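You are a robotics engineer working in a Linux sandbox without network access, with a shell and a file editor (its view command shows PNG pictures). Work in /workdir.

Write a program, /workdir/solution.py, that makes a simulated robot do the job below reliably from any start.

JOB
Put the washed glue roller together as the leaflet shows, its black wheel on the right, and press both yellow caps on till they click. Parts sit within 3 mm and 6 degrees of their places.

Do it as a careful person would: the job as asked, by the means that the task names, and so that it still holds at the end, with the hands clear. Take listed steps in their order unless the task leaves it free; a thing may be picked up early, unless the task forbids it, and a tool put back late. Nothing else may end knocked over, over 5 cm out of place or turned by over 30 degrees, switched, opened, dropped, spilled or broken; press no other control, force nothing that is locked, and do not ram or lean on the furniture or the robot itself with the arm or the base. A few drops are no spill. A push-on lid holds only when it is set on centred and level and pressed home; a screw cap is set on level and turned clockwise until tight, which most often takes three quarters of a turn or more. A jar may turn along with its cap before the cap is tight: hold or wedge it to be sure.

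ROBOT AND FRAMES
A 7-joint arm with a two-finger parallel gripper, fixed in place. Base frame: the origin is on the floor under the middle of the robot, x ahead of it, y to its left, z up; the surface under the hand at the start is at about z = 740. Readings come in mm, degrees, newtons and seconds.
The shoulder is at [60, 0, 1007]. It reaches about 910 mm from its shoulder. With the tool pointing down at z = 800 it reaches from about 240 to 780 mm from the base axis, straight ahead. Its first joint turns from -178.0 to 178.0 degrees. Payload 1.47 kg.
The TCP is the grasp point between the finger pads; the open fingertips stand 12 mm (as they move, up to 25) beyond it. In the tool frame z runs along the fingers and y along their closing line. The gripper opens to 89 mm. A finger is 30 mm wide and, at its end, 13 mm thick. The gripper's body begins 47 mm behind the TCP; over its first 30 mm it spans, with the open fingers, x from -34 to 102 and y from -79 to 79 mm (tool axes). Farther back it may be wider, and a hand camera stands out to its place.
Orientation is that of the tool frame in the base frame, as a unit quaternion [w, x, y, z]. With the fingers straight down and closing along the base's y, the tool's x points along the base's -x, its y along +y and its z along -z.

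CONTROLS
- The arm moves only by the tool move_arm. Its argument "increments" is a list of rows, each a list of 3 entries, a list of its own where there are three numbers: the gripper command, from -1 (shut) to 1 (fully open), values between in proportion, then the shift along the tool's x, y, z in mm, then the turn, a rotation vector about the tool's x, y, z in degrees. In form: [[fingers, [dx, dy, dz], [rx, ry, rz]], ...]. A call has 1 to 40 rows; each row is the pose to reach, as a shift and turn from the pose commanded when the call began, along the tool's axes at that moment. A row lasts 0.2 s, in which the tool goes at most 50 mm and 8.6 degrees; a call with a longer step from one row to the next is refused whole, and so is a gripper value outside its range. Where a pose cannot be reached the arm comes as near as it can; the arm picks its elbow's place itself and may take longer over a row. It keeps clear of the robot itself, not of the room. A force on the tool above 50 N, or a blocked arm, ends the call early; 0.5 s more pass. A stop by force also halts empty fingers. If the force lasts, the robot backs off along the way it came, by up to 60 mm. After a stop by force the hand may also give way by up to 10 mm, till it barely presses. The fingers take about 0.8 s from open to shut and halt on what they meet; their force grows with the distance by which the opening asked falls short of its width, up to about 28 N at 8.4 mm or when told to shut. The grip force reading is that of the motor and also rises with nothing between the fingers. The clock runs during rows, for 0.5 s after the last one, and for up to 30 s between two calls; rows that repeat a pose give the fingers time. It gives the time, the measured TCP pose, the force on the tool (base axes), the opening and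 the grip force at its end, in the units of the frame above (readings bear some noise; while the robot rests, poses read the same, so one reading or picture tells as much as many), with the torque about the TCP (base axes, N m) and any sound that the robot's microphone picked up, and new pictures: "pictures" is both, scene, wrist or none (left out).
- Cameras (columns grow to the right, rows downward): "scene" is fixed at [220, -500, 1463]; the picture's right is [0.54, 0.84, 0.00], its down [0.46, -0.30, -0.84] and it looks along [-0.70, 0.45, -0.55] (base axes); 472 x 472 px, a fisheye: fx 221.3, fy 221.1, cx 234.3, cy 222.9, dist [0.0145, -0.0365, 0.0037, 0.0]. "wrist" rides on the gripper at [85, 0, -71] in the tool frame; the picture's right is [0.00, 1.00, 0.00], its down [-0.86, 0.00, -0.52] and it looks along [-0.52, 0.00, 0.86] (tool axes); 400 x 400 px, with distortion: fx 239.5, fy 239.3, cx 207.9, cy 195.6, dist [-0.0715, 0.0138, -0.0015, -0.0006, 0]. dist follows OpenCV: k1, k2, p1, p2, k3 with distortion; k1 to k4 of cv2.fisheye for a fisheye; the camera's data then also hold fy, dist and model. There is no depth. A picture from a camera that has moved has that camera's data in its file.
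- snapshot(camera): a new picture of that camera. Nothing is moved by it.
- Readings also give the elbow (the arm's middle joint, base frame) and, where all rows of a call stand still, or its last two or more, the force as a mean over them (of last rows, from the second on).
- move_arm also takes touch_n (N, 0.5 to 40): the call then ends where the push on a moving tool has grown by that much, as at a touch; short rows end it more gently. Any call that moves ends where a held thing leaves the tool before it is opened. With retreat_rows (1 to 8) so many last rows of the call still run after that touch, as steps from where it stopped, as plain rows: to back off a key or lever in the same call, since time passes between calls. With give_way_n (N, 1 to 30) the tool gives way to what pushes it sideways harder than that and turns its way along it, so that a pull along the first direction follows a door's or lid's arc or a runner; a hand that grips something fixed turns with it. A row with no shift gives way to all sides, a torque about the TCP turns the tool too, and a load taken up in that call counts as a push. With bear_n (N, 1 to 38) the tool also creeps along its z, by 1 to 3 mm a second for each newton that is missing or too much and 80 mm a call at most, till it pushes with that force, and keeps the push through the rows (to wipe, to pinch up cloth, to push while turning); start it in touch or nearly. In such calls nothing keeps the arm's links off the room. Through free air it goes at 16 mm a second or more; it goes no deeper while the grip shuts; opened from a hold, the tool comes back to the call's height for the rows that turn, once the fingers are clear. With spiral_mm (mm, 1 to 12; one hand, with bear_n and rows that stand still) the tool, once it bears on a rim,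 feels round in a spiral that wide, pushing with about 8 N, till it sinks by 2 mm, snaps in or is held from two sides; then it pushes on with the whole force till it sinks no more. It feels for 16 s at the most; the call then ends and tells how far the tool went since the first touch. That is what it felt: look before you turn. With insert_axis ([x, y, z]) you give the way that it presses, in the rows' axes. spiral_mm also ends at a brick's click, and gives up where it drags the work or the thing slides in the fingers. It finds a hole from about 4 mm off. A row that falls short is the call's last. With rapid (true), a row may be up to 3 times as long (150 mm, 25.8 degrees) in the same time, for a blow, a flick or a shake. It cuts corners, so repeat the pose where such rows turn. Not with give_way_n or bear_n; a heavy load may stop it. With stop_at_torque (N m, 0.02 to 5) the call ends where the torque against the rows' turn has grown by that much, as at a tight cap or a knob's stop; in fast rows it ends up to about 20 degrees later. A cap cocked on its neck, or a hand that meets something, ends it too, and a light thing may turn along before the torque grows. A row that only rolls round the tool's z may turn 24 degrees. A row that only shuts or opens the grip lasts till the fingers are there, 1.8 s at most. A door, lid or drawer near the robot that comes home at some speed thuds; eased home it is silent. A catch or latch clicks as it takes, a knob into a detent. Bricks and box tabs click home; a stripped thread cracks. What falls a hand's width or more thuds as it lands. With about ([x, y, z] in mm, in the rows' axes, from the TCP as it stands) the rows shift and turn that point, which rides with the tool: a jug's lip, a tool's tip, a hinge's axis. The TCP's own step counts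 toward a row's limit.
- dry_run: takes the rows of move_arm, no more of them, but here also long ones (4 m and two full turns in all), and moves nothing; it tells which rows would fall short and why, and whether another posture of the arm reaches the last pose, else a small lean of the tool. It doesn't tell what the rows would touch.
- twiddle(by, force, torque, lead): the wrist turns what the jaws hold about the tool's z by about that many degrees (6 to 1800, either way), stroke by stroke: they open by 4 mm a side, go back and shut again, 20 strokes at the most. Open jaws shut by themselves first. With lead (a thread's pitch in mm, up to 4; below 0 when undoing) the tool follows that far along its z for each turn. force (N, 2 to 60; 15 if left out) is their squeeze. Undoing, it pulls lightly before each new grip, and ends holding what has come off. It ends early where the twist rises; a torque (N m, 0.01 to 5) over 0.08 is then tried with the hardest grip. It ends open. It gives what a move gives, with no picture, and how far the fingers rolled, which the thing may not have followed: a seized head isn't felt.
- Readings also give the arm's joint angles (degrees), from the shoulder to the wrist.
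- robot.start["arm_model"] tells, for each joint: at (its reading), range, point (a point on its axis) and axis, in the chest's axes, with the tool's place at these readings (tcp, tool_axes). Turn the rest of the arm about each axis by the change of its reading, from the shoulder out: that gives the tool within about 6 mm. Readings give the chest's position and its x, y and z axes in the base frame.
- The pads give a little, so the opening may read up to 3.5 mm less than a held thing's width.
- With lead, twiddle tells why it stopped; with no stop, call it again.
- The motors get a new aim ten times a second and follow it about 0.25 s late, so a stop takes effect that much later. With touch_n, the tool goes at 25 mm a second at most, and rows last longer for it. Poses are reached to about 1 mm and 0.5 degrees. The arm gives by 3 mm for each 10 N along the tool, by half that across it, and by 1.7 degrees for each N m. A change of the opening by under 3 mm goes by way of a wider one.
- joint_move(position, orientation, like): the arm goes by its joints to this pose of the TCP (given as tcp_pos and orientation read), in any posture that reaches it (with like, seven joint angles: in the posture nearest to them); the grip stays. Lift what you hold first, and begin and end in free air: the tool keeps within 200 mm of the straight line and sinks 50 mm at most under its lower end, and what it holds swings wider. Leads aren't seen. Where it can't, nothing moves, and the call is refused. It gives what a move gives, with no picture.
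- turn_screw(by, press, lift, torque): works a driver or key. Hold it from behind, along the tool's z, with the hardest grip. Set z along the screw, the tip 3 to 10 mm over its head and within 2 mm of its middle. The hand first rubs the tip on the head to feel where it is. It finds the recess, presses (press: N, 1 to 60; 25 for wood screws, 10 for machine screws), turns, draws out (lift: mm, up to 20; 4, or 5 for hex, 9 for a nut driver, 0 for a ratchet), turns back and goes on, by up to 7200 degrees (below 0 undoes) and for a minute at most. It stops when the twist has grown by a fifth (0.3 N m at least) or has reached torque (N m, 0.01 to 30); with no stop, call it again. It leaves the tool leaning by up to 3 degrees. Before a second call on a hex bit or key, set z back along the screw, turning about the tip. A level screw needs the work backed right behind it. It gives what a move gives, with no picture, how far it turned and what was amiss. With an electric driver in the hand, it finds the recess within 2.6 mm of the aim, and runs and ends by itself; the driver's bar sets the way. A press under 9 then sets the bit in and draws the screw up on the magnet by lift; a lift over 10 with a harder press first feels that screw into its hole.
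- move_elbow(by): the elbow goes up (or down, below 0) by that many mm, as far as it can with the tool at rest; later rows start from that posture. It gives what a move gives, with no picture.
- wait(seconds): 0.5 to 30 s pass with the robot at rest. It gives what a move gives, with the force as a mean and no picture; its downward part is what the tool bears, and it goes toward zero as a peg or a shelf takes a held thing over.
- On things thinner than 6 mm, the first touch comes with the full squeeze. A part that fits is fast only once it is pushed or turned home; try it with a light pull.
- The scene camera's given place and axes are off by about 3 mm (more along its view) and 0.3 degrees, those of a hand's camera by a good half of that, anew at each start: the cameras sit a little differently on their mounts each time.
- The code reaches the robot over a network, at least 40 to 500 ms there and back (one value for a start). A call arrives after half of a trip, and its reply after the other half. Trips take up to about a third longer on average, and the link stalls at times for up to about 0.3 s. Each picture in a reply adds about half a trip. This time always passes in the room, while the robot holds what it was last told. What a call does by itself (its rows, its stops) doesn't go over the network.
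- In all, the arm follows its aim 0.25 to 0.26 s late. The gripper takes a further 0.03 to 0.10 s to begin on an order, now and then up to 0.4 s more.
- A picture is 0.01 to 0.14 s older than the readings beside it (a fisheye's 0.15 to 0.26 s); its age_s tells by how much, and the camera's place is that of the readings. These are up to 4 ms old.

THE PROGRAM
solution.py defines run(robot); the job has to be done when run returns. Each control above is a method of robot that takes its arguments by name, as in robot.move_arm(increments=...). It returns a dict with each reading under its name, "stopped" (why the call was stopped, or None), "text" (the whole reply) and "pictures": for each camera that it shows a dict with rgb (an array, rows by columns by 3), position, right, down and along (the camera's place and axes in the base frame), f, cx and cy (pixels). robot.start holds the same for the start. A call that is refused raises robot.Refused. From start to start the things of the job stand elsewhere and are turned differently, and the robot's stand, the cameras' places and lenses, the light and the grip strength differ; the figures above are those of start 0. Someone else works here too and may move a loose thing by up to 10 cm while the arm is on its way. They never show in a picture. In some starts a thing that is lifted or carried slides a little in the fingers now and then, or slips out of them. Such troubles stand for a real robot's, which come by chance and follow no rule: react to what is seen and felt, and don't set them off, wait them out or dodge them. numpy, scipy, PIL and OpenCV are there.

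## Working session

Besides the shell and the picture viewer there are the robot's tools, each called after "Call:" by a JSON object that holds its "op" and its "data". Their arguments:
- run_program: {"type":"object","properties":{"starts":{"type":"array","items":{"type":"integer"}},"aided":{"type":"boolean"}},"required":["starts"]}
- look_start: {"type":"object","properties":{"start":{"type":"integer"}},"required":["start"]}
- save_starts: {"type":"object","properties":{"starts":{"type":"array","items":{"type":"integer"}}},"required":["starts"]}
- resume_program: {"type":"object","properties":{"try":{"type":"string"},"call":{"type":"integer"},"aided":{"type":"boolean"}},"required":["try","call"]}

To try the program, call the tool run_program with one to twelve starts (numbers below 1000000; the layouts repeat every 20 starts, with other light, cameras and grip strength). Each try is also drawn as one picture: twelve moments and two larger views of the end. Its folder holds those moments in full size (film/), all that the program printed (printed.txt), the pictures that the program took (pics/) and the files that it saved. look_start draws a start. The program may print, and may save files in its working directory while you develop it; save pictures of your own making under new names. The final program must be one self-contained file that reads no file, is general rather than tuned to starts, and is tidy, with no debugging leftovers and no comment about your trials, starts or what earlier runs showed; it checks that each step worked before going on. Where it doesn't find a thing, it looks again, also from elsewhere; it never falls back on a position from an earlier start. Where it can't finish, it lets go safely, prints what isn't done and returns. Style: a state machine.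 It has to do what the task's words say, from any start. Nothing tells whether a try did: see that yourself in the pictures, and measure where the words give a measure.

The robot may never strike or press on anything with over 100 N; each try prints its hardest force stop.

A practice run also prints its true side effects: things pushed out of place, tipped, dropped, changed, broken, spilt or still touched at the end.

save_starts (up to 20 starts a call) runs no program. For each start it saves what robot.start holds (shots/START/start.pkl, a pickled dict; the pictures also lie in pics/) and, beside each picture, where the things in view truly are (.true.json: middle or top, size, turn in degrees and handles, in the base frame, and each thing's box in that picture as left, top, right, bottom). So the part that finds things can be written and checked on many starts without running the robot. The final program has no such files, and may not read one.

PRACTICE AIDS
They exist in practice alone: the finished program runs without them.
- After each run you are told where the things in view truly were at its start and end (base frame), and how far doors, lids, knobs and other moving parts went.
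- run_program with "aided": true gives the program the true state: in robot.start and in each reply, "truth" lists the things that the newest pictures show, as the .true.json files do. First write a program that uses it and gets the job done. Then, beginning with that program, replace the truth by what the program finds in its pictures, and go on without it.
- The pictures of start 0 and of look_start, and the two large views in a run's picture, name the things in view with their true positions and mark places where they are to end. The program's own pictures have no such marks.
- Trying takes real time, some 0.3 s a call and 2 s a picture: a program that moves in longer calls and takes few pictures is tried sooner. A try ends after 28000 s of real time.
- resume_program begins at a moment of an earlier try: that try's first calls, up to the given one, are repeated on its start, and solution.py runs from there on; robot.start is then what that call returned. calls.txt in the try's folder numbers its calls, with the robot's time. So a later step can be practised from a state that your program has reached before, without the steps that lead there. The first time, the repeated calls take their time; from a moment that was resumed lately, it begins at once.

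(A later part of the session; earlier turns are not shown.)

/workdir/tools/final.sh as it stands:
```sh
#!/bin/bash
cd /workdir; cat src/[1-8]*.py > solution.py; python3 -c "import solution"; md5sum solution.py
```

```bash
cd /workdir && cat src/60_job.py
```

```text
# ---------------------------------------------------------------- the job

# A step of the leaflet: the part's seat in the frame, its place in the rack, the heights above the seat
# at which it meets its guides and at which it may be let go, its top, and the push that seats it.
Step = collections.namedtuple("Step", "name shape seat in_rack gates drops top push")
STEPS = (
    Step("trough", TROUGH, (0, 0, 26), None, (94, 6), (0,), -11, 8),
    Step("wiper", WIPER, (0, 24.5, 74), (0, 74, 34), (58,), (0, 10, 20), 26, 6),
    Step("brass roller", BRASS, (0, 0, 56), (0, -80, 38), (54,), range(0, 28, 3), 20, 0),
    Step("rubber roller", RUBBER, (0, 0, 88), (0, 0, 34), (22,), (0, 3, 6), 12, 0),
    Step("right cap", CAP, (72, 0, 109), None, (7.5,), (0,), 9.4, 20),
    Step("left cap", CAP, (-72, 0, 109), None, (7.5,), (0,), 9.4, 20),
    Step("shelf", SHELF, (0, -56, 71), None, (9,), (0, 2, 4), 4.7, 8),
)
SURE, LIKELY = 0.45, 0.2        # credits
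MOST_TROUBLES = 12              # in one step, counting each new grip
SET_DOWN_DROPS = (0, 3, 6, 9, 12, 15)
DRAG = 55.0                     # how far a part is drawn into the open at a time
PROBES = ((0, 0), (1.6, 0), (-1.6, 0), (0, 1.3), (0, -1.3), (3, 0), (-3, 0))    # for a roller's slots, in the frame


class Trouble(Exception):
    """Something did not work. The message tells what; a state may be named that puts it right."""

    def __init__(self, message, remedy=None):
        super().__init__(message)
        self.remedy = remedy


def misfit(shape, at, goal):
    """How far a pose is from the nearest one that looks like the goal, in mm and degrees."""
    errors = [untwist(inverse(levelled(shape, goal @ twin)) @ levelled(shape, at)) for twin in shape.twins]
    error = min(errors, key=lambda e: norm(e[3:]))
    return norm(error[:3]), norm(error[3:])


def lies_at(part, goal, mm, degrees):
    return np.less(misfit(part.shape, part.pose, goal), (mm, degrees)).all()


def awkwardness(places):
    """How far places lie from the ring in which the hand can come at a part from all sides."""
    return np.maximum(0, np.abs(norm((places - SHOULDER)[..., :2]) - 500) - 30)


class Assembly:
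    """A state machine: each state is a method that returns the next one."""

    def __init__(self, robot):
        self.arm = Arm(robot)
        self.ahead = azimuth(self.arm.tool[:3, 3])
        self.frame = self.rack = None
        self.leaflets = []
        self.views = []             # of the last survey
        self.close_views = []       # of this step's part since it last moved
        self.table = None           # the cells of the grid that lie on the table
        self.loose = {}             # for each step to come, its part where last seen
        self.done = []
        self.plan = NO_PLAN
        self.staging = False        # whether the plan only sets the part down for a better grip
        self.hold = None            # the part's pose in the hand
        self.shunned = []           # grasps that failed
        self.barren = []            # places where a part seemed to be and was not
        self.troubles = 0
        self.stagings = []          # where the part has been set down since it last fell
        self.remedy = None

    def run(self):
        state = self.survey
        while state:
            try:
                state = state()
            except (Trouble, self.arm.robot.Refused, ValueError) as trouble:
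                print(f"{self.step.name}: {trouble}")
                self.troubles += 1
                self.remedy = getattr(trouble, "remedy", None)
                state = self.recover if self.troubles < MOST_TROUBLES else self.give_up
                if self.troubles > MOST_TROUBLES + 3:
                    break
        missing = [step.name for step in STEPS if step not in self.done]
        print("Not done: " + ", ".join(missing) if missing else "The glue roller is put together.")

    # ------------------------------------------------------------ what is known

    @property
    def step(self):
        return next((step for step in STEPS if step not in self.done), STEPS[-1])

    def seat(self, step):
        return self.frame.pose @ shift(*step.seat)

    def seated(self):
        return [Thing(step.shape, self.seat(step)) for step in self.done]

    def things(self, but=None):
        """All that is known to stand on the table."""
        known = [self.frame, self.rack, *self.leaflets, *self.loose.values()]
        return [thing for thing in known if thing is not None and thing is not but] + self.seated()

    def adopt(self, part):
        """Take a part for this step. If it was meant for a later one, that step gets this one's."""
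        for step, other in self.loose.items():
            if other.shape is part.shape and norm(other.position - part.position) < 15:
                self.loose[step] = self.loose[self.step]
        self.loose[self.step] = part

    def near(self, position, distance):
        return self.table & (norm((GRID - position)[..., :2]) < distance)

    def find_leaflets(self, region):
        """The leaflet that stands in a region, and that of any other work on the table."""
        self.leaflets = []
        for where, least in ((region, 0), (self.table, 0.3)):
            leaflet = search(LEAFLET, self.views, self.things(), where)
            self.leaflets += [leaflet] * bool(credit_of(leaflet) > least)

    def free_spots(self, part):
        """Places near a part, in easy reach and away from the table's edge, with bare table all round."""
        greys = [view.likeness("table") * (1 - view.likeness("white")) for view in self.views]
        distance = norm((GRID - part.position)[..., :2])
        bare = (from_above(self.views, greys) > 0.6) | (distance < part.shape.radius + 10)
        bare = (bare & self.table).astype(np.uint8)
        for thing in self.things(but=part):
            cells = (apply(thing.pose, thing.shape.shell) - GRID[0, 0])[:, :2] / CELL
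            cv2.fillConvexPoly(bare, cv2.convexHull(np.round(cells).astype(np.int32)), 0)
        room = CELL * cv2.distanceTransform(bare, cv2.DIST_L2, 3) - part.shape.radius
        inland = CELL * cv2.distanceTransform(self.table.astype(np.uint8), cv2.DIST_L2, 3)
        merit = 4 * np.minimum(room, 50) + 1.5 * np.minimum(inland, 150) - 0.5 * distance - awkwardness(GRID)
        merit[room < 5] = -np.inf
        spots = []
        while len(spots) < 4 and merit.max() > -np.inf:
            spots.append(GRID[np.unravel_index(merit.argmax(), merit.shape)])
            merit[norm(GRID - spots[-1]) < 90] = -np.inf
        return spots

    def resting_places(self, part):
        """Poses in which a part can be left on the table, each with a cost. Its top had best face sideways."""
        shape, places = part.shape, []
        for (i, spot), yaw in itertools.product(enumerate(self.free_spots(part)), range(0, 360, 30)):
            for rest, regrips in zip(shape.rests, shape.regrips):
                at = shift(*spot) @ turn(z=yaw) @ rest
                cost = 35 * regrips + 1.5 * i + awkwardness(spot) / 25
                cost += 8 * abs(0.25 + at[:3, 2] @ direction(azimuth(spot)))
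                cost += 8 * sum(norm(old[:3, 3] - spot) < 60 and old[:3, 2] @ at[:3, 2] > 0.7 for old in self.stagings)
                places += [(at @ twin, cost) for twin in shape.twins if cost < np.inf]
        return places

    # ------------------------------------------------------------ moves and looks

    def feel(self, goal, step=40.0, **options):
        """Move toward a pose; tells whether a touch ended the move."""
        stopped = self.arm.go(goal, step, **options)
        if self.hold is None and "left the tool" in str(stopped):
            stopped = self.arm.go(goal, step, **options)
        self.check_hold()
        if stopped == "out of reach":
            raise Trouble("a pose is out of reach")
        return bool(stopped)

    def move(self, goal, step=40.0, **options):
        if self.feel(goal, step, **options):
            raise Trouble("the hand met something on its way")

    def check_hold(self):
        if self.hold is not None and self.arm.opening < 0.5 * self.plan.width:
            last = (self.arm.tool @ self.hold)[:3, 3]
            below = shift(*last[:2], floor_under(last, self.things())) @ self.step.shape.rests[0]
            arrived = norm(last - self.plan.goal[:3, 3]) < 20
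            self.loose[self.step] = Thing(self.step.shape, self.plan.goal if arrived else below)
            self.hold, self.stagings = None, []
            raise Trouble("it slipped out of the fingers")

    def travel(self, goal, but=None):
        load = None if self.hold is None else apply(self.hold, self.step.shape.shell)
        stops = route(self.arm.tool, goal, self.arm.opening, self.things(but), load)
        if stops is None:
            raise Trouble("there is no clear way")
        for stop in stops:
            if stop is goal or norm(untwist(inverse(self.arm.tool) @ stop)) > 6 < norm(untwist(inverse(goal) @ stop)):
                self.move(stop)

    def look(self):
        """A view of the room, past whatever the hand holds."""
        return self.arm.look(None if self.hold is None else Thing(self.step.shape, self.hold))

    def look_round(self, target, distance, count, blinds, taken=()):
        """The views already taken of a place, and so many more from other sides."""
        views = list(taken)
        for tool in viewpoints(target, distance, count, self.things(), blinds, taken):
            self.travel(tool)
            if self.arm.grip < 1 and self.hold is None:
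                self.arm.open_to(89)
            views.append(self.look())
        return views or [self.look()]

    def in_hand(self, view, others):
        """The held part as a view shows it. It is taken to have slid far only where that fits clearly better."""
        def fitted(swing=0, slack=(4, 0.3, 4, 0.25, 5, 0.8), span=18):
            tips = shift(z=reach_of_tips(self.plan.width) - 6)
            at = view.tool @ tips @ turn(y=swing) @ inverse(tips) @ self.plan.hold
            return refit(Thing(self.step.shape, at, slack, view.tool[:3, :3]), [view], others, span=span)

        part, slid = fitted(0, (1.2, 0.3, 1.8, 0.25, 1.5, 0.6), 10), fitted()
        if max(part.support, slid.support) < 0.42:
            self.hold = inverse(view.tool) @ max(map(fitted, range(-60, 61, 10)), key=lambda t: t.support).pose
            raise Trouble("it has turned in the fingers", self.put_aside)
        if slid.clarity > 1.2 * part.clarity:
            part, self.plan = slid, self.plan._replace(hold=inverse(view.tool) @ slid.pose)
        self.hold = inverse(view.tool) @ part.pose
        return part

    def inspect(self, guess, others):
        """A loose part as two close looks at a guess of its pose show it."""
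        views = self.look_round(guess.position, 240, 2, others)
        self.close_views += views
        if self.rack:
            rack = refit(self.rack, views, [t for t in others if t is not self.rack] + [guess], span=6)
            self.rack.pose = rack.pose if rack.sure and rack.seen > 200 else self.rack.pose
        part = settle(guess, views, others)
        if part.shape.lookalikes and (self.troubles or part.shape is CAP):
            part = right_way_up(part, best_views(part.position, self.close_views, others, 4), others)
        part.pose = shift(z=max(0, TABLE - bottom_of(part.shape, part.pose))) @ levelled(part.shape, part.pose)
        part.slack = Thing.ON_TABLE
        return part

    def aim(self, lift):
        """By sight, bring the held part so far above its seat."""
        goal_in_frame = inverse(self.frame.pose) @ self.plan.goal
        for patience in range(6):
            view = self.arm.look()
            others = self.things(but=self.frame)
            part = self.in_hand(view, others + [self.frame])
            frame = refit(self.frame, [view], others + [part], (3, 3, 1, 0.08, 0.08, 1), span=18)
            if frame.support < 0.55 or frame.credit < LIKELY:
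                raise Trouble("the frame is not where it was", self.find_frame)
            goal = shift(z=lift) @ frame.pose @ goal_in_frame
            error = untwist(inverse(part.pose) @ goal)
            if part.shape.rolls:
                goal = goal @ turn(x=-error[3])
                error[3] = 0
            off = goal[:3, 3] - part.position
            if norm(off[:2]) < 0.5 + 0.1 * patience and abs(off[2]) < 2 and norm(error[3:]) * part.shape.radius < 50:
                return
            self.move(goal @ inverse(part.pose) @ view.tool, 10.0, start=view.tool, touch_n=8)

    def lift(self):
        """How far the held part is above its goal."""
        return (self.arm.tool @ self.hold)[2, 3] - self.plan.goal[2, 3]

    def sink(self, depth, touch, **options):
        return self.feel(shift(z=-depth) @ self.arm.tool, 3.0 if depth > 15 else 1.5, touch_n=touch, **options)

    def bear(self, force, **options):
        self.arm.stay(6, bear_n=force, insert_axis=(-Z @ self.arm.tool[:3, :3]).tolist(), **options)
        self.check_hold()

    def rise(self, by):
        self.move(raised(self.arm.tool, self.arm.tool[2, 3] + by), 5.0, give_way_n=3, touch_n=20)

    def get_clear(self):
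        """Lift the hand, and what it holds, above all that stands on the table."""
        lowest = self.arm.tool[2, 3] - reach_of_tips(0)
        if self.hold is not None:
            lowest = min(lowest, bottom_of(self.step.shape, self.arm.tool @ self.hold))
        if lowest < TABLE + HEADROOM - 15:
            self.rise(TABLE + HEADROOM - 10 - lowest)

    def let_go(self):
        self.hold = None
        self.arm.open_to(self.arm.opening + LET_GO + 0.5)

    # ------------------------------------------------------------ states

    def survey(self):
        """Look along the table from high up, to both sides as far as it goes."""
        def look_at(angle):
            self.move(viewpoint(foot + 520 * direction(angle), angle, 490, 0))
            self.views.append(self.arm.look())
            return self.views[-1]

        foot = np.r_[SHOULDER[:2], TABLE]
        self.move(raised(self.arm.tool, 1100))
        self.arm.open_to(89)
        self.views = []
        middle = self.ahead + 9 * (self.troubles % 3)
        first = look_at(middle)
        for side in (1, -1):
            view = first
            for angle in middle + side * np.array([27, 54, 81]):
                strip = foot + np.arange(350, 750, 10)[:, None] * direction(angle - 10 * side)
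                if view.likeness("table").take(view.spots(strip)).mean() < 0.08 or abs(angle) > 150:
                    break
                view = look_at(angle)
        self.table = table_top(self.views)
        if not self.leaflets:
            self.find_leaflets(self.table)
        frame = search(FRAME, self.views, self.leaflets, self.table)
        if frame is None or frame.credit < LIKELY:
            raise Trouble("the frame is not to be seen")
        self.frame = frame
        return self.calibrate
< truncated lines 304-311 >
...p.vstack([np.c_[X, Y, -view.camera[:3, :3]] for view in views])
        if len(views) > 2:
            self.arm.mount[:3] += np.clip(np.linalg.lstsq(causes, np.concatenate(apart), rcond=0.1)[0][2:], -9, 9)
        self.frame = refit(self.frame, views, others)
        fit([self.frame], views, others, (6, 5, 4, 3, 2, 2, 1.5, 1.5), calibrate=len(views) > 2)
        if self.frame.support < (0.6 if self.troubles else 0.75):
            self.arm.mount[:] = mount
            raise Trouble("the frame is not where it was", self.survey)
        return self.take_stock

    def take_stock(self):
        """Find the rack and all loose parts in the pictures of the survey."""
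        region = self.near(self.frame.position, 550)
        self.loose = {}
        if self.rack is None:
            self.find_leaflets(region)
            self.rack = search(RACK, self.views, self.things(), region)
        for place in self.barren:
            region &= ~self.near(place, 40)
        for step in sorted((s for s in STEPS if s not in self.done), key=lambda s: (not s.in_rack, s.shape is TROUGH)):
            if step.in_rack and self.rack and not (step is self.step and self.troubles):
                self.loose[step] = Thing(step.shape, self.rack.pose @ shift(*step.in_rack))
                continue
            for rests in (step.shape.rests[:1], step.shape.rests):
                part = search(step.shape, self.views, self.things(), region, rests)
                if part and part.credit > (LIKELY / 2 if rests is step.shape.rests else SURE):
                    self.loose[step] = part
                    break
        return self.locate

    def find_frame(self):
        """Look for the frame round where it was, aiming beside it so that the held part does not hide it."""
        views, place = [], self.frame.position
        for angle in (90, 180, 270):
            views += self.look_round(place + 150 * direction(azimuth(place) + angle), 330, 1, [])
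        others = [thing for thing in (self.rack, *self.leaflets, *self.loose.values()) if thing]
        frame = refit(self.frame, views, self.things(but=self.frame))
        if not frame.sure:
            frame = max(frame, search(FRAME, views, others, self.near(place, 200)), key=credit_of)
        if frame.credit < LIKELY:
            raise Trouble("the frame is not to be seen", self.put_aside)
        moved = np.hypot(*misfit(FRAME, frame.pose, self.frame.pose)) > 2
        self.plan = self.plan._replace(goal=frame.pose @ inverse(self.frame.pose) @ self.plan.goal)
        self.frame = frame
        return self.carry if moved else self.put_aside

    def locate(self):
        """Look at this step's part from close by. Where it has just been set down, a faint sight of it will do."""
        guess = self.loose.get(self.step)
        if guess is None:
            raise Trouble("it is not to be seen")
        self.close_views = []
        part = self.inspect(guess, self.things(but=guess))
        as_left = self.stagings and lies_at(part, self.stagings[-1], 8, 10)
        if not (part.sure or as_left and part.credit > LIKELY):
            return self.hunt
        self.adopt(part)
        return self.review if self.troubles else self.choose_grasp

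    def hunt(self):
        """Search for the part: in its seat, round where it was, farther off, then on top of things.

        If it is nowhere plain to see, the best faint sight of it near where it was is worth a try.
        """
        guess = self.loose[self.step]
        shape, others, faint = guess.shape, self.things(but=guess), []

        def in_seat(*_):
            part = settle(Thing(shape, self.seat(self.step)), self.close_views, others)
            return part if part.sure else None

        for method, reach, looks in ((in_seat, 0, 0), (search, 160, 0), (search, 340, 3),
                                     (search_askew, 130, 0), (search_askew, 340, 2)):
            if looks:
                self.close_views = self.look_round(guess.position, 400, looks, others, self.close_views)
            found = method(shape, self.close_views, others, self.near(guess.position, reach))
            if credit_of(found) > LIKELY:
                part = self.inspect(found, others)
                if part.sure:
                    self.adopt(part)
                    return self.review
                if min(part.support, part.crosswise) > 0.5 and norm(part.position - guess.position) < 200:
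                    faint.append(part)
        part = max(faint, key=credit_of, default=None)
        if credit_of(part) > 0.35:
            self.adopt(part)
            return self.review
        self.barren.append(self.loose.pop(self.step).position)
        raise Trouble("it is not where it was")

    def review(self):
        """See whether the loose parts beside this one still lie where they did."""
        place = self.loose[self.step].position
        for step, old in self.loose.items():
            if step is not self.step and norm(old.position - place) < 140:
                others = self.things(but=old)
                views = best_views(old.position, self.close_views, others, 4)
                seen = refit(old, views, others)
                if not seen.sure:
                    seen = search(old.shape, views, others, self.near(old.position, 100))
                self.loose[step] = seen if seen and seen.sure else old
        return self.choose_grasp

    def choose_grasp(self):
        """Plan to take the part straight to its seat, or else to where it can be gripped better."""
        step, part = self.step, self.loose[self.step]
        if lies_at(part, self.seat(step), 2.8, 5):
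            del self.loose[step]
            return self.press if step.shape is CAP else self.check
        others = self.things(but=part)
        goals = [(goal, 0) for goal in likenesses(step.shape, self.seat(step))]
        self.plan, self.staging = plan_move(part, goals, others, step.drops, self.shunned), False
        reluctance = 14 + 15 * len(self.stagings)
        if self.plan.cost > 2 + reluctance:
            staged = plan_move(part, self.resting_places(part), others, SET_DOWN_DROPS, self.shunned)
            if staged.cost + reluctance < self.plan.cost:
                self.plan, self.staging = staged, True
        return self.drag if self.plan is NO_PLAN else self.pick

    def drag(self):
        """Draw a part that cannot be gripped into the open, the shut fingertips bearing on its top."""
        part = self.loose[self.step]
        pulls = [DRAG * direction(angle) for angle in range(0, 360, 20)]
        pulls = [pull for pull in pulls if self.table[norm(GRID - part.position - 2 * pull) < 40].all()]
        drag = plan_drag(part, pulls, self.things(but=part), self.shunned)
        if drag is None:
            raise Trouble("the hand has no room to grip it", self.hunt if self.troubles % 2 else None)
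        tool, pull = drag
        self.shunned.append(tool)
        self.arm.open_to(0)
        self.travel(shift(z=6) @ tool @ shift(z=-45))
        self.move(shift(z=6) @ tool, 5.0, touch_n=3)
        self.sink(14, 2)
        self.arm.go(shift(*pull) @ self.arm.tool, 3.0, bear_n=4, insert_axis=(-Z @ tool[:3, :3]).tolist())
        self.loose[self.step] = Thing(part.shape, shift(*pull) @ part.pose)
        raise Trouble("it had to be drawn into the open")

    def pick(self):
        part, plan = self.loose[self.step], self.plan
        others, grasp = self.things(but=part), inverse(part.pose) @ plan.tool
        self.shunned.append(plan.tool)
        self.arm.open_to(plan.width + plan.spare)
        self.travel(plan.tool @ shift(z=-70))
        for back in (22, 0):
            view = self.arm.look()
            seen = refit(part, [view], others, (5, 5, 0.5, 0.08, 0.08, 4))
            if self.troubles:
                askew = refit(seen, [view], others, (3, 3, 3, 3, 3, 3))
                seen = askew if askew.clarity > 1.15 * seen.clarity else seen
            if seen.credit < 0.5 * min(self.loose[self.step].credit, 0.6):
                raise Trouble("it is not where it was")
            part = seen
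            goal = part.pose @ grasp @ shift(z=-back)
            if self.feel(goal, 5.0, start=view.tool, touch_n=5) and norm((self.arm.tool - goal)[:3, 3]) > 4:
                raise Trouble("the hand met something on its way")
        self.arm.open_to(0)
        if not max(0.5 * plan.width, plan.width - 4) < self.arm.opening < plan.width + (6 if self.staging else 2):
            self.arm.open_to(plan.width + plan.spare)
            raise Trouble("the fingers did not close on it")
        self.hold, self.arm.latched = plan.hold, False
        del self.loose[self.step]
        self.rise(45)
        self.in_hand(self.arm.look(), others)
        return self.set_down if self.staging else self.carry

    def put_aside(self):
        """Plan to leave the held part on the table, to start the step afresh; failing that, where it came from."""
        part = Thing(self.step.shape, self.arm.tool @ self.hold)
        options = []
        for rest, cost in self.resting_places(part):
            for goal in likenesses(part.shape, rest):
                tool = goal @ inverse(self.plan.hold)
                options.append((cost + strain(tool) + (lean_of(tool) / 16) ** 2, goal, tool))
        self.plan, self.staging = self.plan._replace(goal=self.plan.tool @ self.plan.hold, drop=0), True
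        for cost, goal, tool in sorted((o for o in options if o[0] < np.inf), key=lambda option: option[0]):
            leaving, drop = way_out(tool, self.plan.width, self.things(), SET_DOWN_DROPS)
            if leaving < np.inf:
                self.plan = self.plan._replace(goal=goal, drop=drop)
                break
        return self.set_down

    def set_down(self):
        """Stand the part on the free spot of the plan. If it hangs askew in the fingers, the table rights it."""
        shape, goal = self.step.shape, self.plan.goal
        tool = shift(z=self.plan.drop) @ goal @ inverse(self.plan.hold)
        hang = max(0, bottom_of(shape, tool @ self.plan.hold) - bottom_of(shape, tool @ self.hold))
        self.stagings.append(goal)
        self.travel(shift(z=hang + 25) @ tool)
        self.sink(hang + 30, 3)
        if self.arm.tool[2, 3] > tool[2, 3] + 12:
            self.sink(self.arm.tool[2, 3] - tool[2, 3], 10)
        self.let_go()
        self.loose[self.step] = Thing(shape, goal)
        self.troubles += 1
        self.rise(40)
        return self.locate if self.troubles < MOST_TROUBLES else self.give_up

    def carry(self):
        """Bring the part over the frame."""
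        above = max(self.step.gates[0] + 12, TABLE + HEADROOM - 10 - bottom_of(self.step.shape, self.plan.goal))
        self.travel(shift(z=above) @ self.plan.goal @ inverse(self.hold))
        return self.insert

    def insert(self):
        """Aim the part at its guides and lower it by feel; a cap is pushed on till it clicks."""
        step, drop = self.step, self.plan.drop
        for gate in step.gates:
            rim = max(gate - 5, 0.65 * gate, drop + 2)      # stopped above this, the part is not in its guides
            self.aim(gate + 4)
            aimed = self.arm.tool
            self.sink(min(12, self.lift() - drop + 2), 3)
            if self.lift() > rim and step.push:
                self.bear(step.push, spiral_mm=2.5)
            for aside in PROBES:
                if self.lift() > rim and not step.push:
                    self.move(shift(*self.frame.pose[:3, :2] @ aside) @ aimed, 5.0, touch_n=8)
                    self.sink(12, 5, give_way_n=2)
        if step.shape is CAP and not self.arm.latched:
            self.bear(step.push)
        for _ in range(3):
            if drop + 2.5 < self.lift() <= rim and step.shape is not CAP:
                self.sink(self.lift() - drop + 2 * (drop == 0), 6, give_way_n=2)
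        if self.lift() > drop + 4.5 or step.shape is CAP and self.lift() < -5 and not self.arm.latched:
            raise Trouble("it did not go in")
        self.let_go()
        self.get_clear()
        return self.press if step.shape is CAP and not self.arm.latched else self.check

    def press(self):
        """Press the part home with the shut fingertips."""
        step = self.step
        top = self.seat(step)[:3, 3] + (step.top + reach_of_tips(0)) * Z
        tools = [hand(top, heading(self.frame.pose[:3, 0]) + yaw) for yaw in range(0, 360, 90)]
        tool = min(tools, key=lambda t: strain(t) - room_for([t], 0, self.things()))
        self.arm.open_to(0)
        self.travel(shift(z=20) @ tool)
        self.move(shift(z=14) @ tool, 10.0, touch_n=4)
        self.sink(18, 4)
        self.bear(30 if step.shape is CAP else 8)
        self.rise(25)
        self.get_clear()
        return self.check

    def check(self):
        """See from two sides that the part sits in its place."""
        step = self.step
        views = self.look_round(self.seat(step)[:3, 3], 215, 2, self.things())
        frame = refit(self.frame, views, self.things(but=self.frame) + [Thing(step.shape, self.seat(step))])
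        if frame.credit < LIKELY:
            raise Trouble("the frame is not where it was", self.survey)
        self.frame = frame
        part = refit(Thing(step.shape, self.seat(step)), views, self.things(), (4, 4, 4, 5, 5, 5))
        fit([frame, part], views, self.things(but=frame), first=[frame.pose, self.seat(step)])
        off, turned = misfit(step.shape, part.pose, self.seat(step))
        proud = part.position[2] - self.seat(step)[2, 3]
        if part.credit < LIKELY or off > 2.8 or turned > 5 or step.shape is CAP and not self.arm.latched and proud > 1:
            self.loose[step] = part
            nearly = part.credit > LIKELY and off < 8 and proud > 1 and self.troubles % 3 < 2
            raise Trouble("it does not sit in its place", self.press if nearly else None)
        self.loose.pop(step, None)
        self.done.append(step)
        self.troubles, self.stagings, self.shunned, self.barren = 0, [], [], []
        return self.withdraw if len(self.done) == len(STEPS) else self.locate

    def recover(self):
        """Get clear, then take the step up again from what is known."""
        self.get_clear()
        if self.hold is not None:
            again = self.set_down if self.staging else self.carry
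            return self.remedy or (again if self.troubles % 3 else self.put_aside)
        return self.remedy or (self.locate if self.step in self.loose else self.survey)

    def give_up(self):
        """Leave the held part on the table, or else gently on whatever is under it."""
        if self.hold is not None and self.troubles > MOST_TROUBLES:
            self.sink(self.arm.tool[2, 3] - TABLE, 3)
            self.let_go()
        self.get_clear()
        return self.withdraw if self.hold is None else self.put_aside

    def withdraw(self):
        self.arm.go(raised(self.arm.tool, 1050, 60))
        return None


def run(robot):
    Assembly(robot).run()
```

```bash
cd /workdir && tools/final.sh && cp solution.py out/final_c.py
```

```text
b20794e29b5a90ce1b0ddca06e846e70  solution.py
```

Call:
{"op": "run_program", "data": {"starts": [300,301,302,303,304,305,306,307,308,309]}}

```text
start 300: the program ran to its end; ended at 563 s after 291 calls; force stops 0; side effects: none; picture: runs/046_start300/film.png
truly, at the start (base frame, mm): roller frame middle [237.0, 458.0, 793.0], turned -79.0 degrees; glue trough middle [17.0, 522.0, 754.0], turned -16.0 degrees; glue wiper middle [451.0, 324.0, 774.0], turned -45.0 degrees; brass roller middle [348.0, 208.0, 778.0], turned -45.0 degrees; rubber roller middle [399.0, 271.0, 774.0], turned -45.0 degrees; feed shelf middle [104.0, 681.0, 745.0], turned 80.0 degrees; bearing cap middle [209.0, 727.0, 750.0], turned -132.0 degrees; bearing cap middle [219.0, 644.0, 750.0], turned 38.0 degrees
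truly, at the end (base frame, mm): roller frame middle [237.0, 458.0, 793.0], turned -79.0 degrees; glue trough middle [250.0, 461.0, 766.0], turned -79.0 degrees; glue wiper middle [275.0, 466.0, 814.0], turned -79.0 degrees; brass roller middle [252.0, 451.0, 796.0], turned -80.0 degrees; rubber roller middle [250.0, 460.0, 828.0], turned 101.0 degrees; feed shelf middle [196.0, 451.0, 811.0], turned 100.0 degrees; bearing cap middle [237.0, 532.0, 849.0], turned 100.0 degrees; bearing cap middle [264.0, 390.0, 849.0], turned -79.0 degrees; roller leaflet middle [485.0, 595.0, 873.0], turned -45.0 degrees
brass roller: it slipped out of the fingers
The glue roller is put together.

start 301: the program ran to its end; ended at 604 s after 351 calls; force stops 0; side effects: none; picture: runs/046_start301/film.png
truly, at the start (base frame, mm): roller frame middle [416.0, 96.0, 793.0], turned -80.0 degrees; glue trough middle [335.0, 295.0, 754.0], turned -117.0 degrees; glue wiper middle [458.0, -143.0, 765.0], turned -79.0 degrees; brass roller middle [344.0, -149.0, 778.0], turned -90.0 degrees; rubber roller middle [424.0, -140.0, 774.0], turned -90.0 degrees; feed shelf middle [433.0, 305.0, 745.0], turned -90.0 degrees; bearing cap middle [492.0, 397.0, 750.0], turned 66.0 degrees; bearing cap middle [517.0, 327.0, 750.0], turned 44.0 degrees; roller leaflet middle [664.0, 200.0, 873.0], turned -93.0 degrees
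truly, at the end (base frame, mm): roller frame middle [416.0, 96.0, 793.0], turned -80.0 degrees; glue trough middle [429.0, 99.0, 766.0], turned 101.0 degrees; glue wiper middle [454.0, 103.0, 814.0], turned -80.0 degrees; brass roller middle [430.0, 89.0, 796.0], turned -80.0 degrees; rubber roller middle [429.0, 98.0, 828.0], turned -80.0 degrees; feed shelf middle [374.0, 88.0, 811.0], turned -80.0 degrees; bearing cap middle [442.0, 27.0, 849.0], turned -80.0 degrees; bearing cap middle [416.0, 169.0, 849.0], turned 100.0 degrees; roller leaflet middle [664.0, 200.0, 873.0], turned -93.0 degrees
trough: the hand met something on its way
trough: the hand met something on its way
trough: it slipped out of the fingers
right cap: it is not where it was
The glue roller is put together.

start 302: the program ran to its end; ended at 580 s after 295 calls; force stops 0; side effects: none; picture: runs/046_start302/film.png
truly, at the start (base frame, mm): roller frame middle [355.0, 400.0, 793.0], turned 29.0 degrees; glue trough middle [175.0, 481.0, 754.0], turned -72.0 degrees; glue wiper middle [622.0, 286.0, 774.0], turned -53.0 degrees; brass roller middle [525.0, 173.0, 778.0], turned -45.0 degrees; rubber roller middle [575.0, 236.0, 774.0], turned -45.0 degrees; feed shelf middle [339.0, 627.0, 745.0], turned -38.0 degrees; bearing cap middle [267.0, 564.0, 750.0], turned 97.0 degrees; bearing cap middle [230.0, 686.0, 750.0], turned -158.0 degrees
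truly, at the end (base frame, mm): roller frame middle [355.0, 400.0, 793.0], turned 29.0 degrees; glue trough middle [347.0, 411.0, 766.0], turned -152.0 degrees; glue wiper middle [337.0, 434.0, 814.0], turned 29.0 degrees; brass roller middle [357.0, 416.0, 796.0], turned 29.0 degrees; rubber roller middle [348.0, 413.0, 828.0], turned 29.0 degrees; feed shelf middle [375.0, 363.0, 811.0], turned -152.0 degrees; bearing cap middle [285.0, 378.0, 849.0], turned -152.0 degrees; bearing cap middle [412.0, 447.0, 849.0], turned -151.0 degrees; roller leaflet middle [632.0, 586.0, 873.0], turned -54.0 degrees
brass roller: it did not go in
The glue roller is put together.

start 303: the program ran to its end; ended at 490 s after 270 calls; force stops 0; side effects: none; picture: runs/046_start303/film.png
truly, at the start (base frame, mm): roller frame middle [357.0, 379.0, 793.0], turned 147.0 degrees; glue trough middle [234.0, 505.0, 754.0], turned -137.0 degrees; glue wiper middle [593.0, 324.0, 774.0], turned -45.0 degrees; brass roller middle [490.0, 208.0, 778.0], turned -45.0 degrees; rubber roller middle [540.0, 271.0, 774.0], turned -45.0 degrees; feed shelf middle [484.0, 478.0, 745.0], turned -39.0 degrees; bearing cap middle [201.0, 598.0, 750.0], turned 2.0 degrees; bearing cap middle [353.0, 550.0, 750.0], turned 27.0 degrees
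truly, at the end (base frame, mm): roller frame middle [357.0, 379.0, 793.0], turned 147.0 degrees; glue trough middle [349.0, 368.0, 766.0], turned 147.0 degrees; glue wiper middle [336.0, 348.0, 814.0], turned -33.0 degrees; brass roller middle [342.0, 373.0, 796.0], turned 146.0 degrees; rubber roller middle [349.0, 368.0, 828.0], turned 147.0 degrees; feed shelf middle [380.0, 414.0, 811.0], turned 147.0 degrees; bearing cap middle [410.0, 329.0, 849.0], turned -33.0 degrees; bearing cap middle [289.0, 407.0, 849.0], turned -33.0 degrees; roller leaflet middle [570.0, 652.0, 873.0], turned -36.0 degrees
The glue roller is put together.

start 304: the program ran to its end; ended at 521 s after 258 calls; force stops 0; side effects: none; picture: runs/046_start304/film.png
truly, at the start (base frame, mm): roller frame middle [428.0, 66.0, 793.0], turned -83.0 degrees; glue trough middle [369.0, 325.0, 754.0], turned 163.0 degrees; glue wiper middle [498.0, -190.0, 774.0], turned -90.0 degrees; brass roller middle [344.0, -199.0, 778.0], turned -90.0 degrees; rubber roller middle [424.0, -190.0, 774.0], turned -90.0 degrees; feed shelf middle [513.0, 362.0, 745.0], turned -117.0 degrees; bearing cap middle [473.0, 265.0, 750.0], turned 29.0 degrees; bearing cap middle [539.0, 215.0, 750.0], turned 27.0 degrees
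truly, at the end (base frame, mm): roller frame middle [428.0, 66.0, 793.0], turned -83.0 degrees; glue trough middle [442.0, 68.0, 766.0], turned 98.0 degrees; glue wiper middle [465.0, 71.0, 814.0], turned -83.0 degrees; brass roller middle [443.0, 59.0, 796.0], turned -83.0 degrees; rubber roller middle [441.0, 68.0, 828.0], turned -83.0 degrees; feed shelf middle [386.0, 60.0, 811.0], turned 98.0 degrees; bearing cap middle [432.0, 140.0, 849.0], turned -82.0 degrees; bearing cap middle [450.0, -3.0, 849.0], turned 98.0 degrees; roller leaflet middle [705.0, 17.0, 873.0], turned -96.0 degrees
The glue roller is put together.

start 305: the program ran to its end; ended at 489 s after 276 calls; force stops 0; side effects: none; picture: runs/046_start305/film.png
truly, at the start (base frame, mm): roller frame middle [389.0, -26.0, 793.0], turned -97.0 degrees; glue trough middle [336.0, 273.0, 754.0], turned 69.0 degrees; glue wiper middle [498.0, -240.0, 774.0], turned -90.0 degrees; brass roller middle [344.0, -249.0, 778.0], turned -90.0 degrees; rubber roller middle [424.0, -240.0, 774.0], turned -90.0 degrees; feed shelf middle [507.0, 288.0, 745.0], turned -85.0 degrees; bearing cap middle [439.0, 217.0, 750.0], turned -69.0 degrees; bearing cap middle [467.0, 143.0, 750.0], turned -132.0 degrees; roller leaflet middle [686.0, 55.0, 873.0], turned -93.0 degrees
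truly, at the end (base frame, mm): roller frame middle [389.0, -26.0, 793.0], turned -97.0 degrees; glue trough middle [403.0, -28.0, 766.0], turned -97.0 degrees; glue wiper middle [427.0, -31.0, 814.0], turned -97.0 degrees; brass roller middle [401.0, -37.0, 796.0], turned -97.0 degrees; rubber roller middle [402.0, -27.0, 828.0], turned -97.0 degrees; feed shelf middle [347.0, -21.0, 811.0], turned -97.0 degrees; bearing cap middle [411.0, 44.0, 849.0], turned -97.0 degrees; bearing cap middle [393.0, -99.0, 849.0], turned -97.0 degrees; roller leaflet middle [686.0, 55.0, 873.0], turned -93.0 degrees
The glue roller is put together.

start 306: the program ran to its end; ended at 533 s after 292 calls; force stops 0; side effects: none; picture: runs/046_start306/film.png
truly, at the start (base frame, mm): roller frame middle [522.0, 122.0, 793.0], turned -2.0 degrees; glue trough middle [471.0, 378.0, 754.0], turned -77.0 degrees; glue wiper middle [606.0, -87.0, 774.0], turned -92.0 degrees; brass roller middle [494.0, -99.0, 778.0], turned -90.0 degrees; rubber roller middle [574.0, -90.0, 774.0], turned -90.0 degrees; feed shelf middle [604.0, 416.0, 745.0], turned -102.0 degrees; bearing cap middle [755.0, 434.0, 750.0], turned -49.0 degrees; bearing cap middle [571.0, 254.0, 750.0], turned 128.0 degrees
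truly, at the end (base frame, mm): roller frame middle [522.0, 122.0, 793.0], turned -2.0 degrees; glue trough middle [523.0, 137.0, 766.0], turned 178.0 degrees; glue wiper middle [524.0, 160.0, 814.0], turned -2.0 degrees; brass roller middle [533.0, 135.0, 796.0], turned -2.0 degrees; rubber roller middle [522.0, 136.0, 828.0], turned -2.0 degrees; feed shelf middle [520.0, 80.0, 811.0], turned 178.0 degrees; bearing cap middle [451.0, 139.0, 849.0], turned -3.0 degrees; bearing cap middle [595.0, 133.0, 849.0], turned 178.0 degrees; roller leaflet middle [858.0, 89.0, 873.0], turned -83.0 degrees
trough: it is not where it was
The glue roller is put together.

start 307: the program ran to its end; ended at 469 s after 282 calls; force stops 0; side effects: none; picture: runs/046_start307/film.png
truly, at the start (base frame, mm): roller frame middle [307.0, 409.0, 793.0], turned -31.0 degrees; glue trough middle [85.0, 459.0, 754.0], turned -67.0 degrees; glue wiper middle [522.0, 253.0, 774.0], turned -45.0 degrees; brass roller middle [419.0, 138.0, 778.0], turned -45.0 degrees; rubber roller middle [469.0, 201.0, 774.0], turned -45.0 degrees; feed shelf middle [145.0, 536.0, 745.0], turned -46.0 degrees; bearing cap middle [198.0, 643.0, 750.0], turned 154.0 degrees; bearing cap middle [231.0, 704.0, 750.0], turned -152.0 degrees; roller leaflet middle [534.0, 537.0, 873.0], turned -39.0 degrees
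truly, at the end (base frame, mm): roller frame middle [307.0, 409.0, 793.0], turned -31.0 degrees; glue trough middle [312.0, 422.0, 766.0], turned 150.0 degrees; glue wiper middle [327.0, 442.0, 814.0], turned -31.0 degrees; brass roller middle [322.0, 416.0, 796.0], turned -31.0 degrees; rubber roller middle [314.0, 421.0, 828.0], turned -31.0 degrees; feed shelf middle [285.0, 373.0, 811.0], turned 150.0 degrees; bearing cap middle [376.0, 385.0, 849.0], turned 149.0 degrees; bearing cap middle [252.0, 458.0, 849.0], turned 150.0 degrees; roller leaflet middle [534.0, 537.0, 873.0], turned -39.0 degrees
The glue roller is put together.

start 308: the program ran to its end; ended at 549 s after 283 calls; force stops 0; side effects: none; picture: runs/046_start308/film.png
truly, at the start (base frame, mm): roller frame middle [278.0, 406.0, 793.0], turned -37.0 degrees; glue trough middle [33.0, 598.0, 754.0], turned 174.0 degrees; glue wiper middle [516.0, 314.0, 774.0], turned -58.0 degrees; brass roller middle [419.0, 208.0, 778.0], turned -45.0 degrees; rubber roller middle [469.0, 271.0, 774.0], turned -45.0 degrees; feed shelf middle [176.0, 533.0, 745.0], turned 34.0 degrees; bearing cap middle [127.0, 711.0, 750.0], turned -9.0 degrees; bearing cap middle [324.0, 629.0, 750.0], turned 56.0 degrees; letter w block middle [631.0, -18.0, 757.0], turned -43.0 degrees; letter o block middle [677.0, 28.0, 757.0], turned -45.0 degrees; metal spacer middle [722.0, 73.0, 755.0], turned -45.0 degrees; letter e block middle [671.0, -57.0, 757.0], turned -42.0 degrees; letter a block middle [716.0, -12.0, 757.0], turned -45.0 degrees; letter f block middle [762.0, 33.0, 757.0], turned -44.0 degrees; letter e block middle [711.0, -97.0, 757.0], turned -49.0 degrees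; letter e block middle [756.0, -52.0, 757.0], turned -43.0 degrees
truly, at the end (base frame, mm): roller frame middle [278.0, 406.0, 793.0], turned -37.0 degrees; glue trough middle [285.0, 418.0, 766.0], turned -37.0 degrees; glue wiper middle [300.0, 437.0, 814.0], turned -37.0 degrees; brass roller middle [293.0, 412.0, 796.0], turned -37.0 degrees; rubber roller middle [285.0, 417.0, 828.0], turned -37.0 degrees; feed shelf middle [252.0, 372.0, 811.0], turned -37.0 degrees; bearing cap middle [228.0, 460.0, 849.0], turned -37.0 degrees; bearing cap middle [343.0, 373.0, 849.0], turned -37.0 degrees
The glue roller is put together.

start 309: the program ran to its end; ended at 526 s after 283 calls; force stops 0; side effects: none; picture: runs/046_start309/film.png
truly, at the start (base frame, mm): roller frame middle [332.0, 447.0, 793.0], turned -17.0 degrees; glue trough middle [16.0, 578.0, 754.0], turned 150.0 degrees; glue wiper middle [522.0, 324.0, 774.0], turned -45.0 degrees; brass roller middle [419.0, 208.0, 778.0], turned -45.0 degrees; rubber roller middle [469.0, 271.0, 774.0], turned -45.0 degrees; feed shelf middle [80.0, 649.0, 745.0], turned 139.0 degrees; bearing cap middle [246.0, 671.0, 750.0], turned -102.0 degrees; bearing cap middle [188.0, 513.0, 750.0], turned 89.0 degrees
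truly, at the end (base frame, mm): roller frame middle [332.0, 447.0, 793.0], turned -17.0 degrees; glue trough middle [336.0, 459.0, 766.0], turned -17.0 degrees; glue wiper middle [342.0, 483.0, 814.0], turned -17.0 degrees; brass roller middle [344.0, 457.0, 796.0], turned -17.0 degrees; rubber roller middle [335.0, 460.0, 828.0], turned 163.0 degrees; feed shelf middle [319.0, 407.0, 811.0], turned -17.0 degrees; bearing cap middle [404.0, 439.0, 849.0], turned 163.0 degrees; bearing cap middle [267.0, 481.0, 849.0], turned -18.0 degrees; roller leaflet middle [571.0, 602.0, 873.0], turned -49.0 degrees
The glue roller is put together.
```

View /workdir/runs/046_start301/film.png

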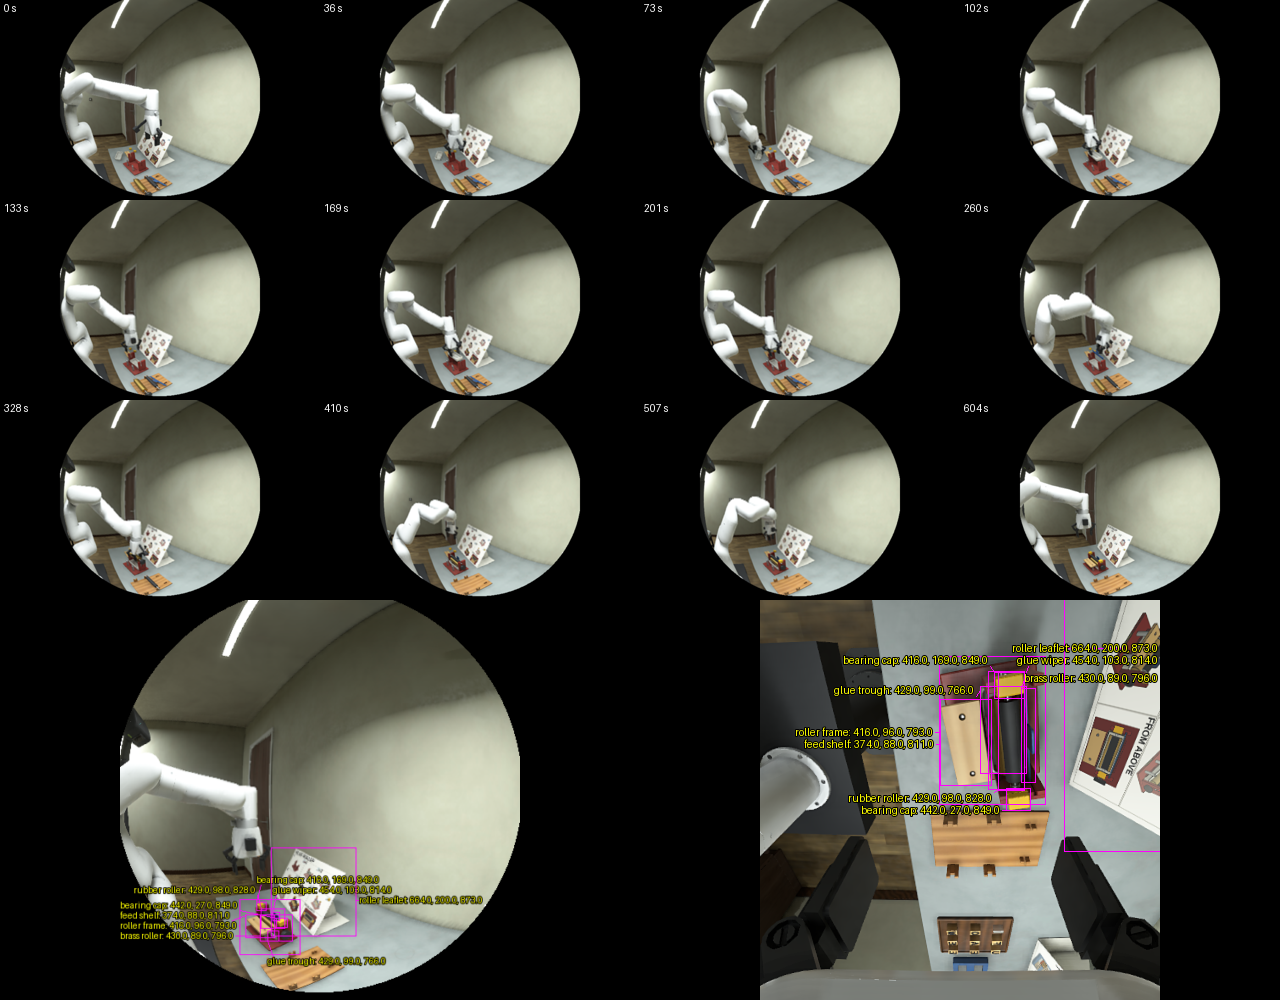

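```bash
cd /workdir && ls runs/046_start301 runs/046_start301/film; cat tools/ev.sh
```

```text
runs/046_start301:
calls.txt
film
film.png
pics
printed.txt
solution.py

runs/046_start301/film:
00_0s.png
01_36s.png
02_73s.png
03_102s.png
04_133s.png
05_169s.png
06_201s.png
07_260s.png
08_328s.png
09_410s.png
10_507s.png
11_604s.png
#!/bin/bash
# ev.sh RUNTAG : events only
for d in /workdir/runs/*$1; do echo "# $(basename $d) $(grep '^== ' $d/log.txt | tail -1 | cut -d']' -f2)"; awk '/^== /{st=$0; sub(/ t=.*/,"",st); sub(/== /,"",st)} /^!!/{print " !! " st ": " substr($0,5); on=1} /^== hunt/{on=1} /^== check/{on=0} /DROP/{print} on&&/inspect|search|plan w/{print}' $d/log.txt | sed -e 's/  */ /g' -e 's/\[ /[/g' -e 's/ \]/]/g' -e 's/Trouble//' -e 's/\.0\([],]\)/\1/g' | cut -c1-150; done
```

```bash
cd /workdir && sed -n 1,95p runs/046_start301/calls.txt | cut -c1-200
```

```text
1 1.0 s move_arm
2 2.1 s move_arm
3 6.7 s move_arm
4 8.1 s move_arm
5 8.2 s snapshot
6 10.2 s move_arm
7 10.3 s snapshot
8 12.4 s move_arm
9 12.5 s snapshot
10 14.7 s move_arm
11 14.8 s snapshot
12 19.6 s move_arm
13 20.9 s move_arm
14 21.0 s snapshot
15 23.1 s move_arm
16 23.1 s snapshot
17 35.6 s move_arm
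18 35.7 s snapshot
19 38.9 s move_arm
20 39.0 s snapshot
21 42.2 s move_arm
22 42.3 s snapshot
23 44.8 s move_arm
24 44.8 s snapshot
25 59.6 s move_arm
26 59.6 s snapshot
27 63.1 s move_arm
28 63.2 s snapshot
29 66.5 s move_arm
30 68.9 s move_arm
31 70.1 s move_arm
32 70.2 s snapshot
33 73.2 s move_arm
34 73.2 s snapshot
35 75.2 s move_arm
36 76.8 s move_arm
37 79.4 s move_arm
38 79.4 s snapshot
39 81.2 s move_arm
40 85.9 s move_arm
41 86.7 s move_arm
42 87.7 s move_arm
43 87.7 s snapshot
44 89.5 s move_arm
45 89.5 s snapshot
46 92.5 s move_arm
47 92.6 s snapshot
48 97.1 s move_arm
49 101.7 s move_arm
50 102.7 s move_arm
51 103.7 s move_arm
52 104.7 s move_arm
53 104.8 s snapshot
54 106.7 s move_arm
55 106.8 s snapshot
56 108.2 s move_arm
57 108.3 s snapshot
58 109.7 s move_arm
59 109.8 s snapshot
60 112.8 s move_arm
61 112.9 s snapshot
62 117.2 s move_arm
63 121.8 s move_arm
64 122.6 s move_arm
65 123.9 s move_arm
66 127.3 s move_arm
67 129.2 s move_arm
68 129.3 s snapshot
69 132.8 s move_arm
70 132.8 s snapshot
71 137.6 s move_arm
72 137.6 s snapshot
73 141.1 s move_arm
74 141.2 s snapshot
75 144.7 s move_arm
76 149.3 s move_arm
77 150.7 s move_arm
78 151.7 s move_arm
79 151.8 s snapshot
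80 154.8 s move_arm
81 154.9 s snapshot
82 157.0 s move_arm
83 158.6 s move_arm
84 161.4 s move_arm
85 161.5 s snapshot
86 164.3 s move_arm
87 165.3 s move_arm
88 166.8 s move_arm
89 166.9 s snapshot
90 168.8 s move_arm
91 168.8 s snapshot
92 170.3 s move_arm
93 170.4 s snapshot
94 171.8 s move_arm
95 171.9 s snapshot
```

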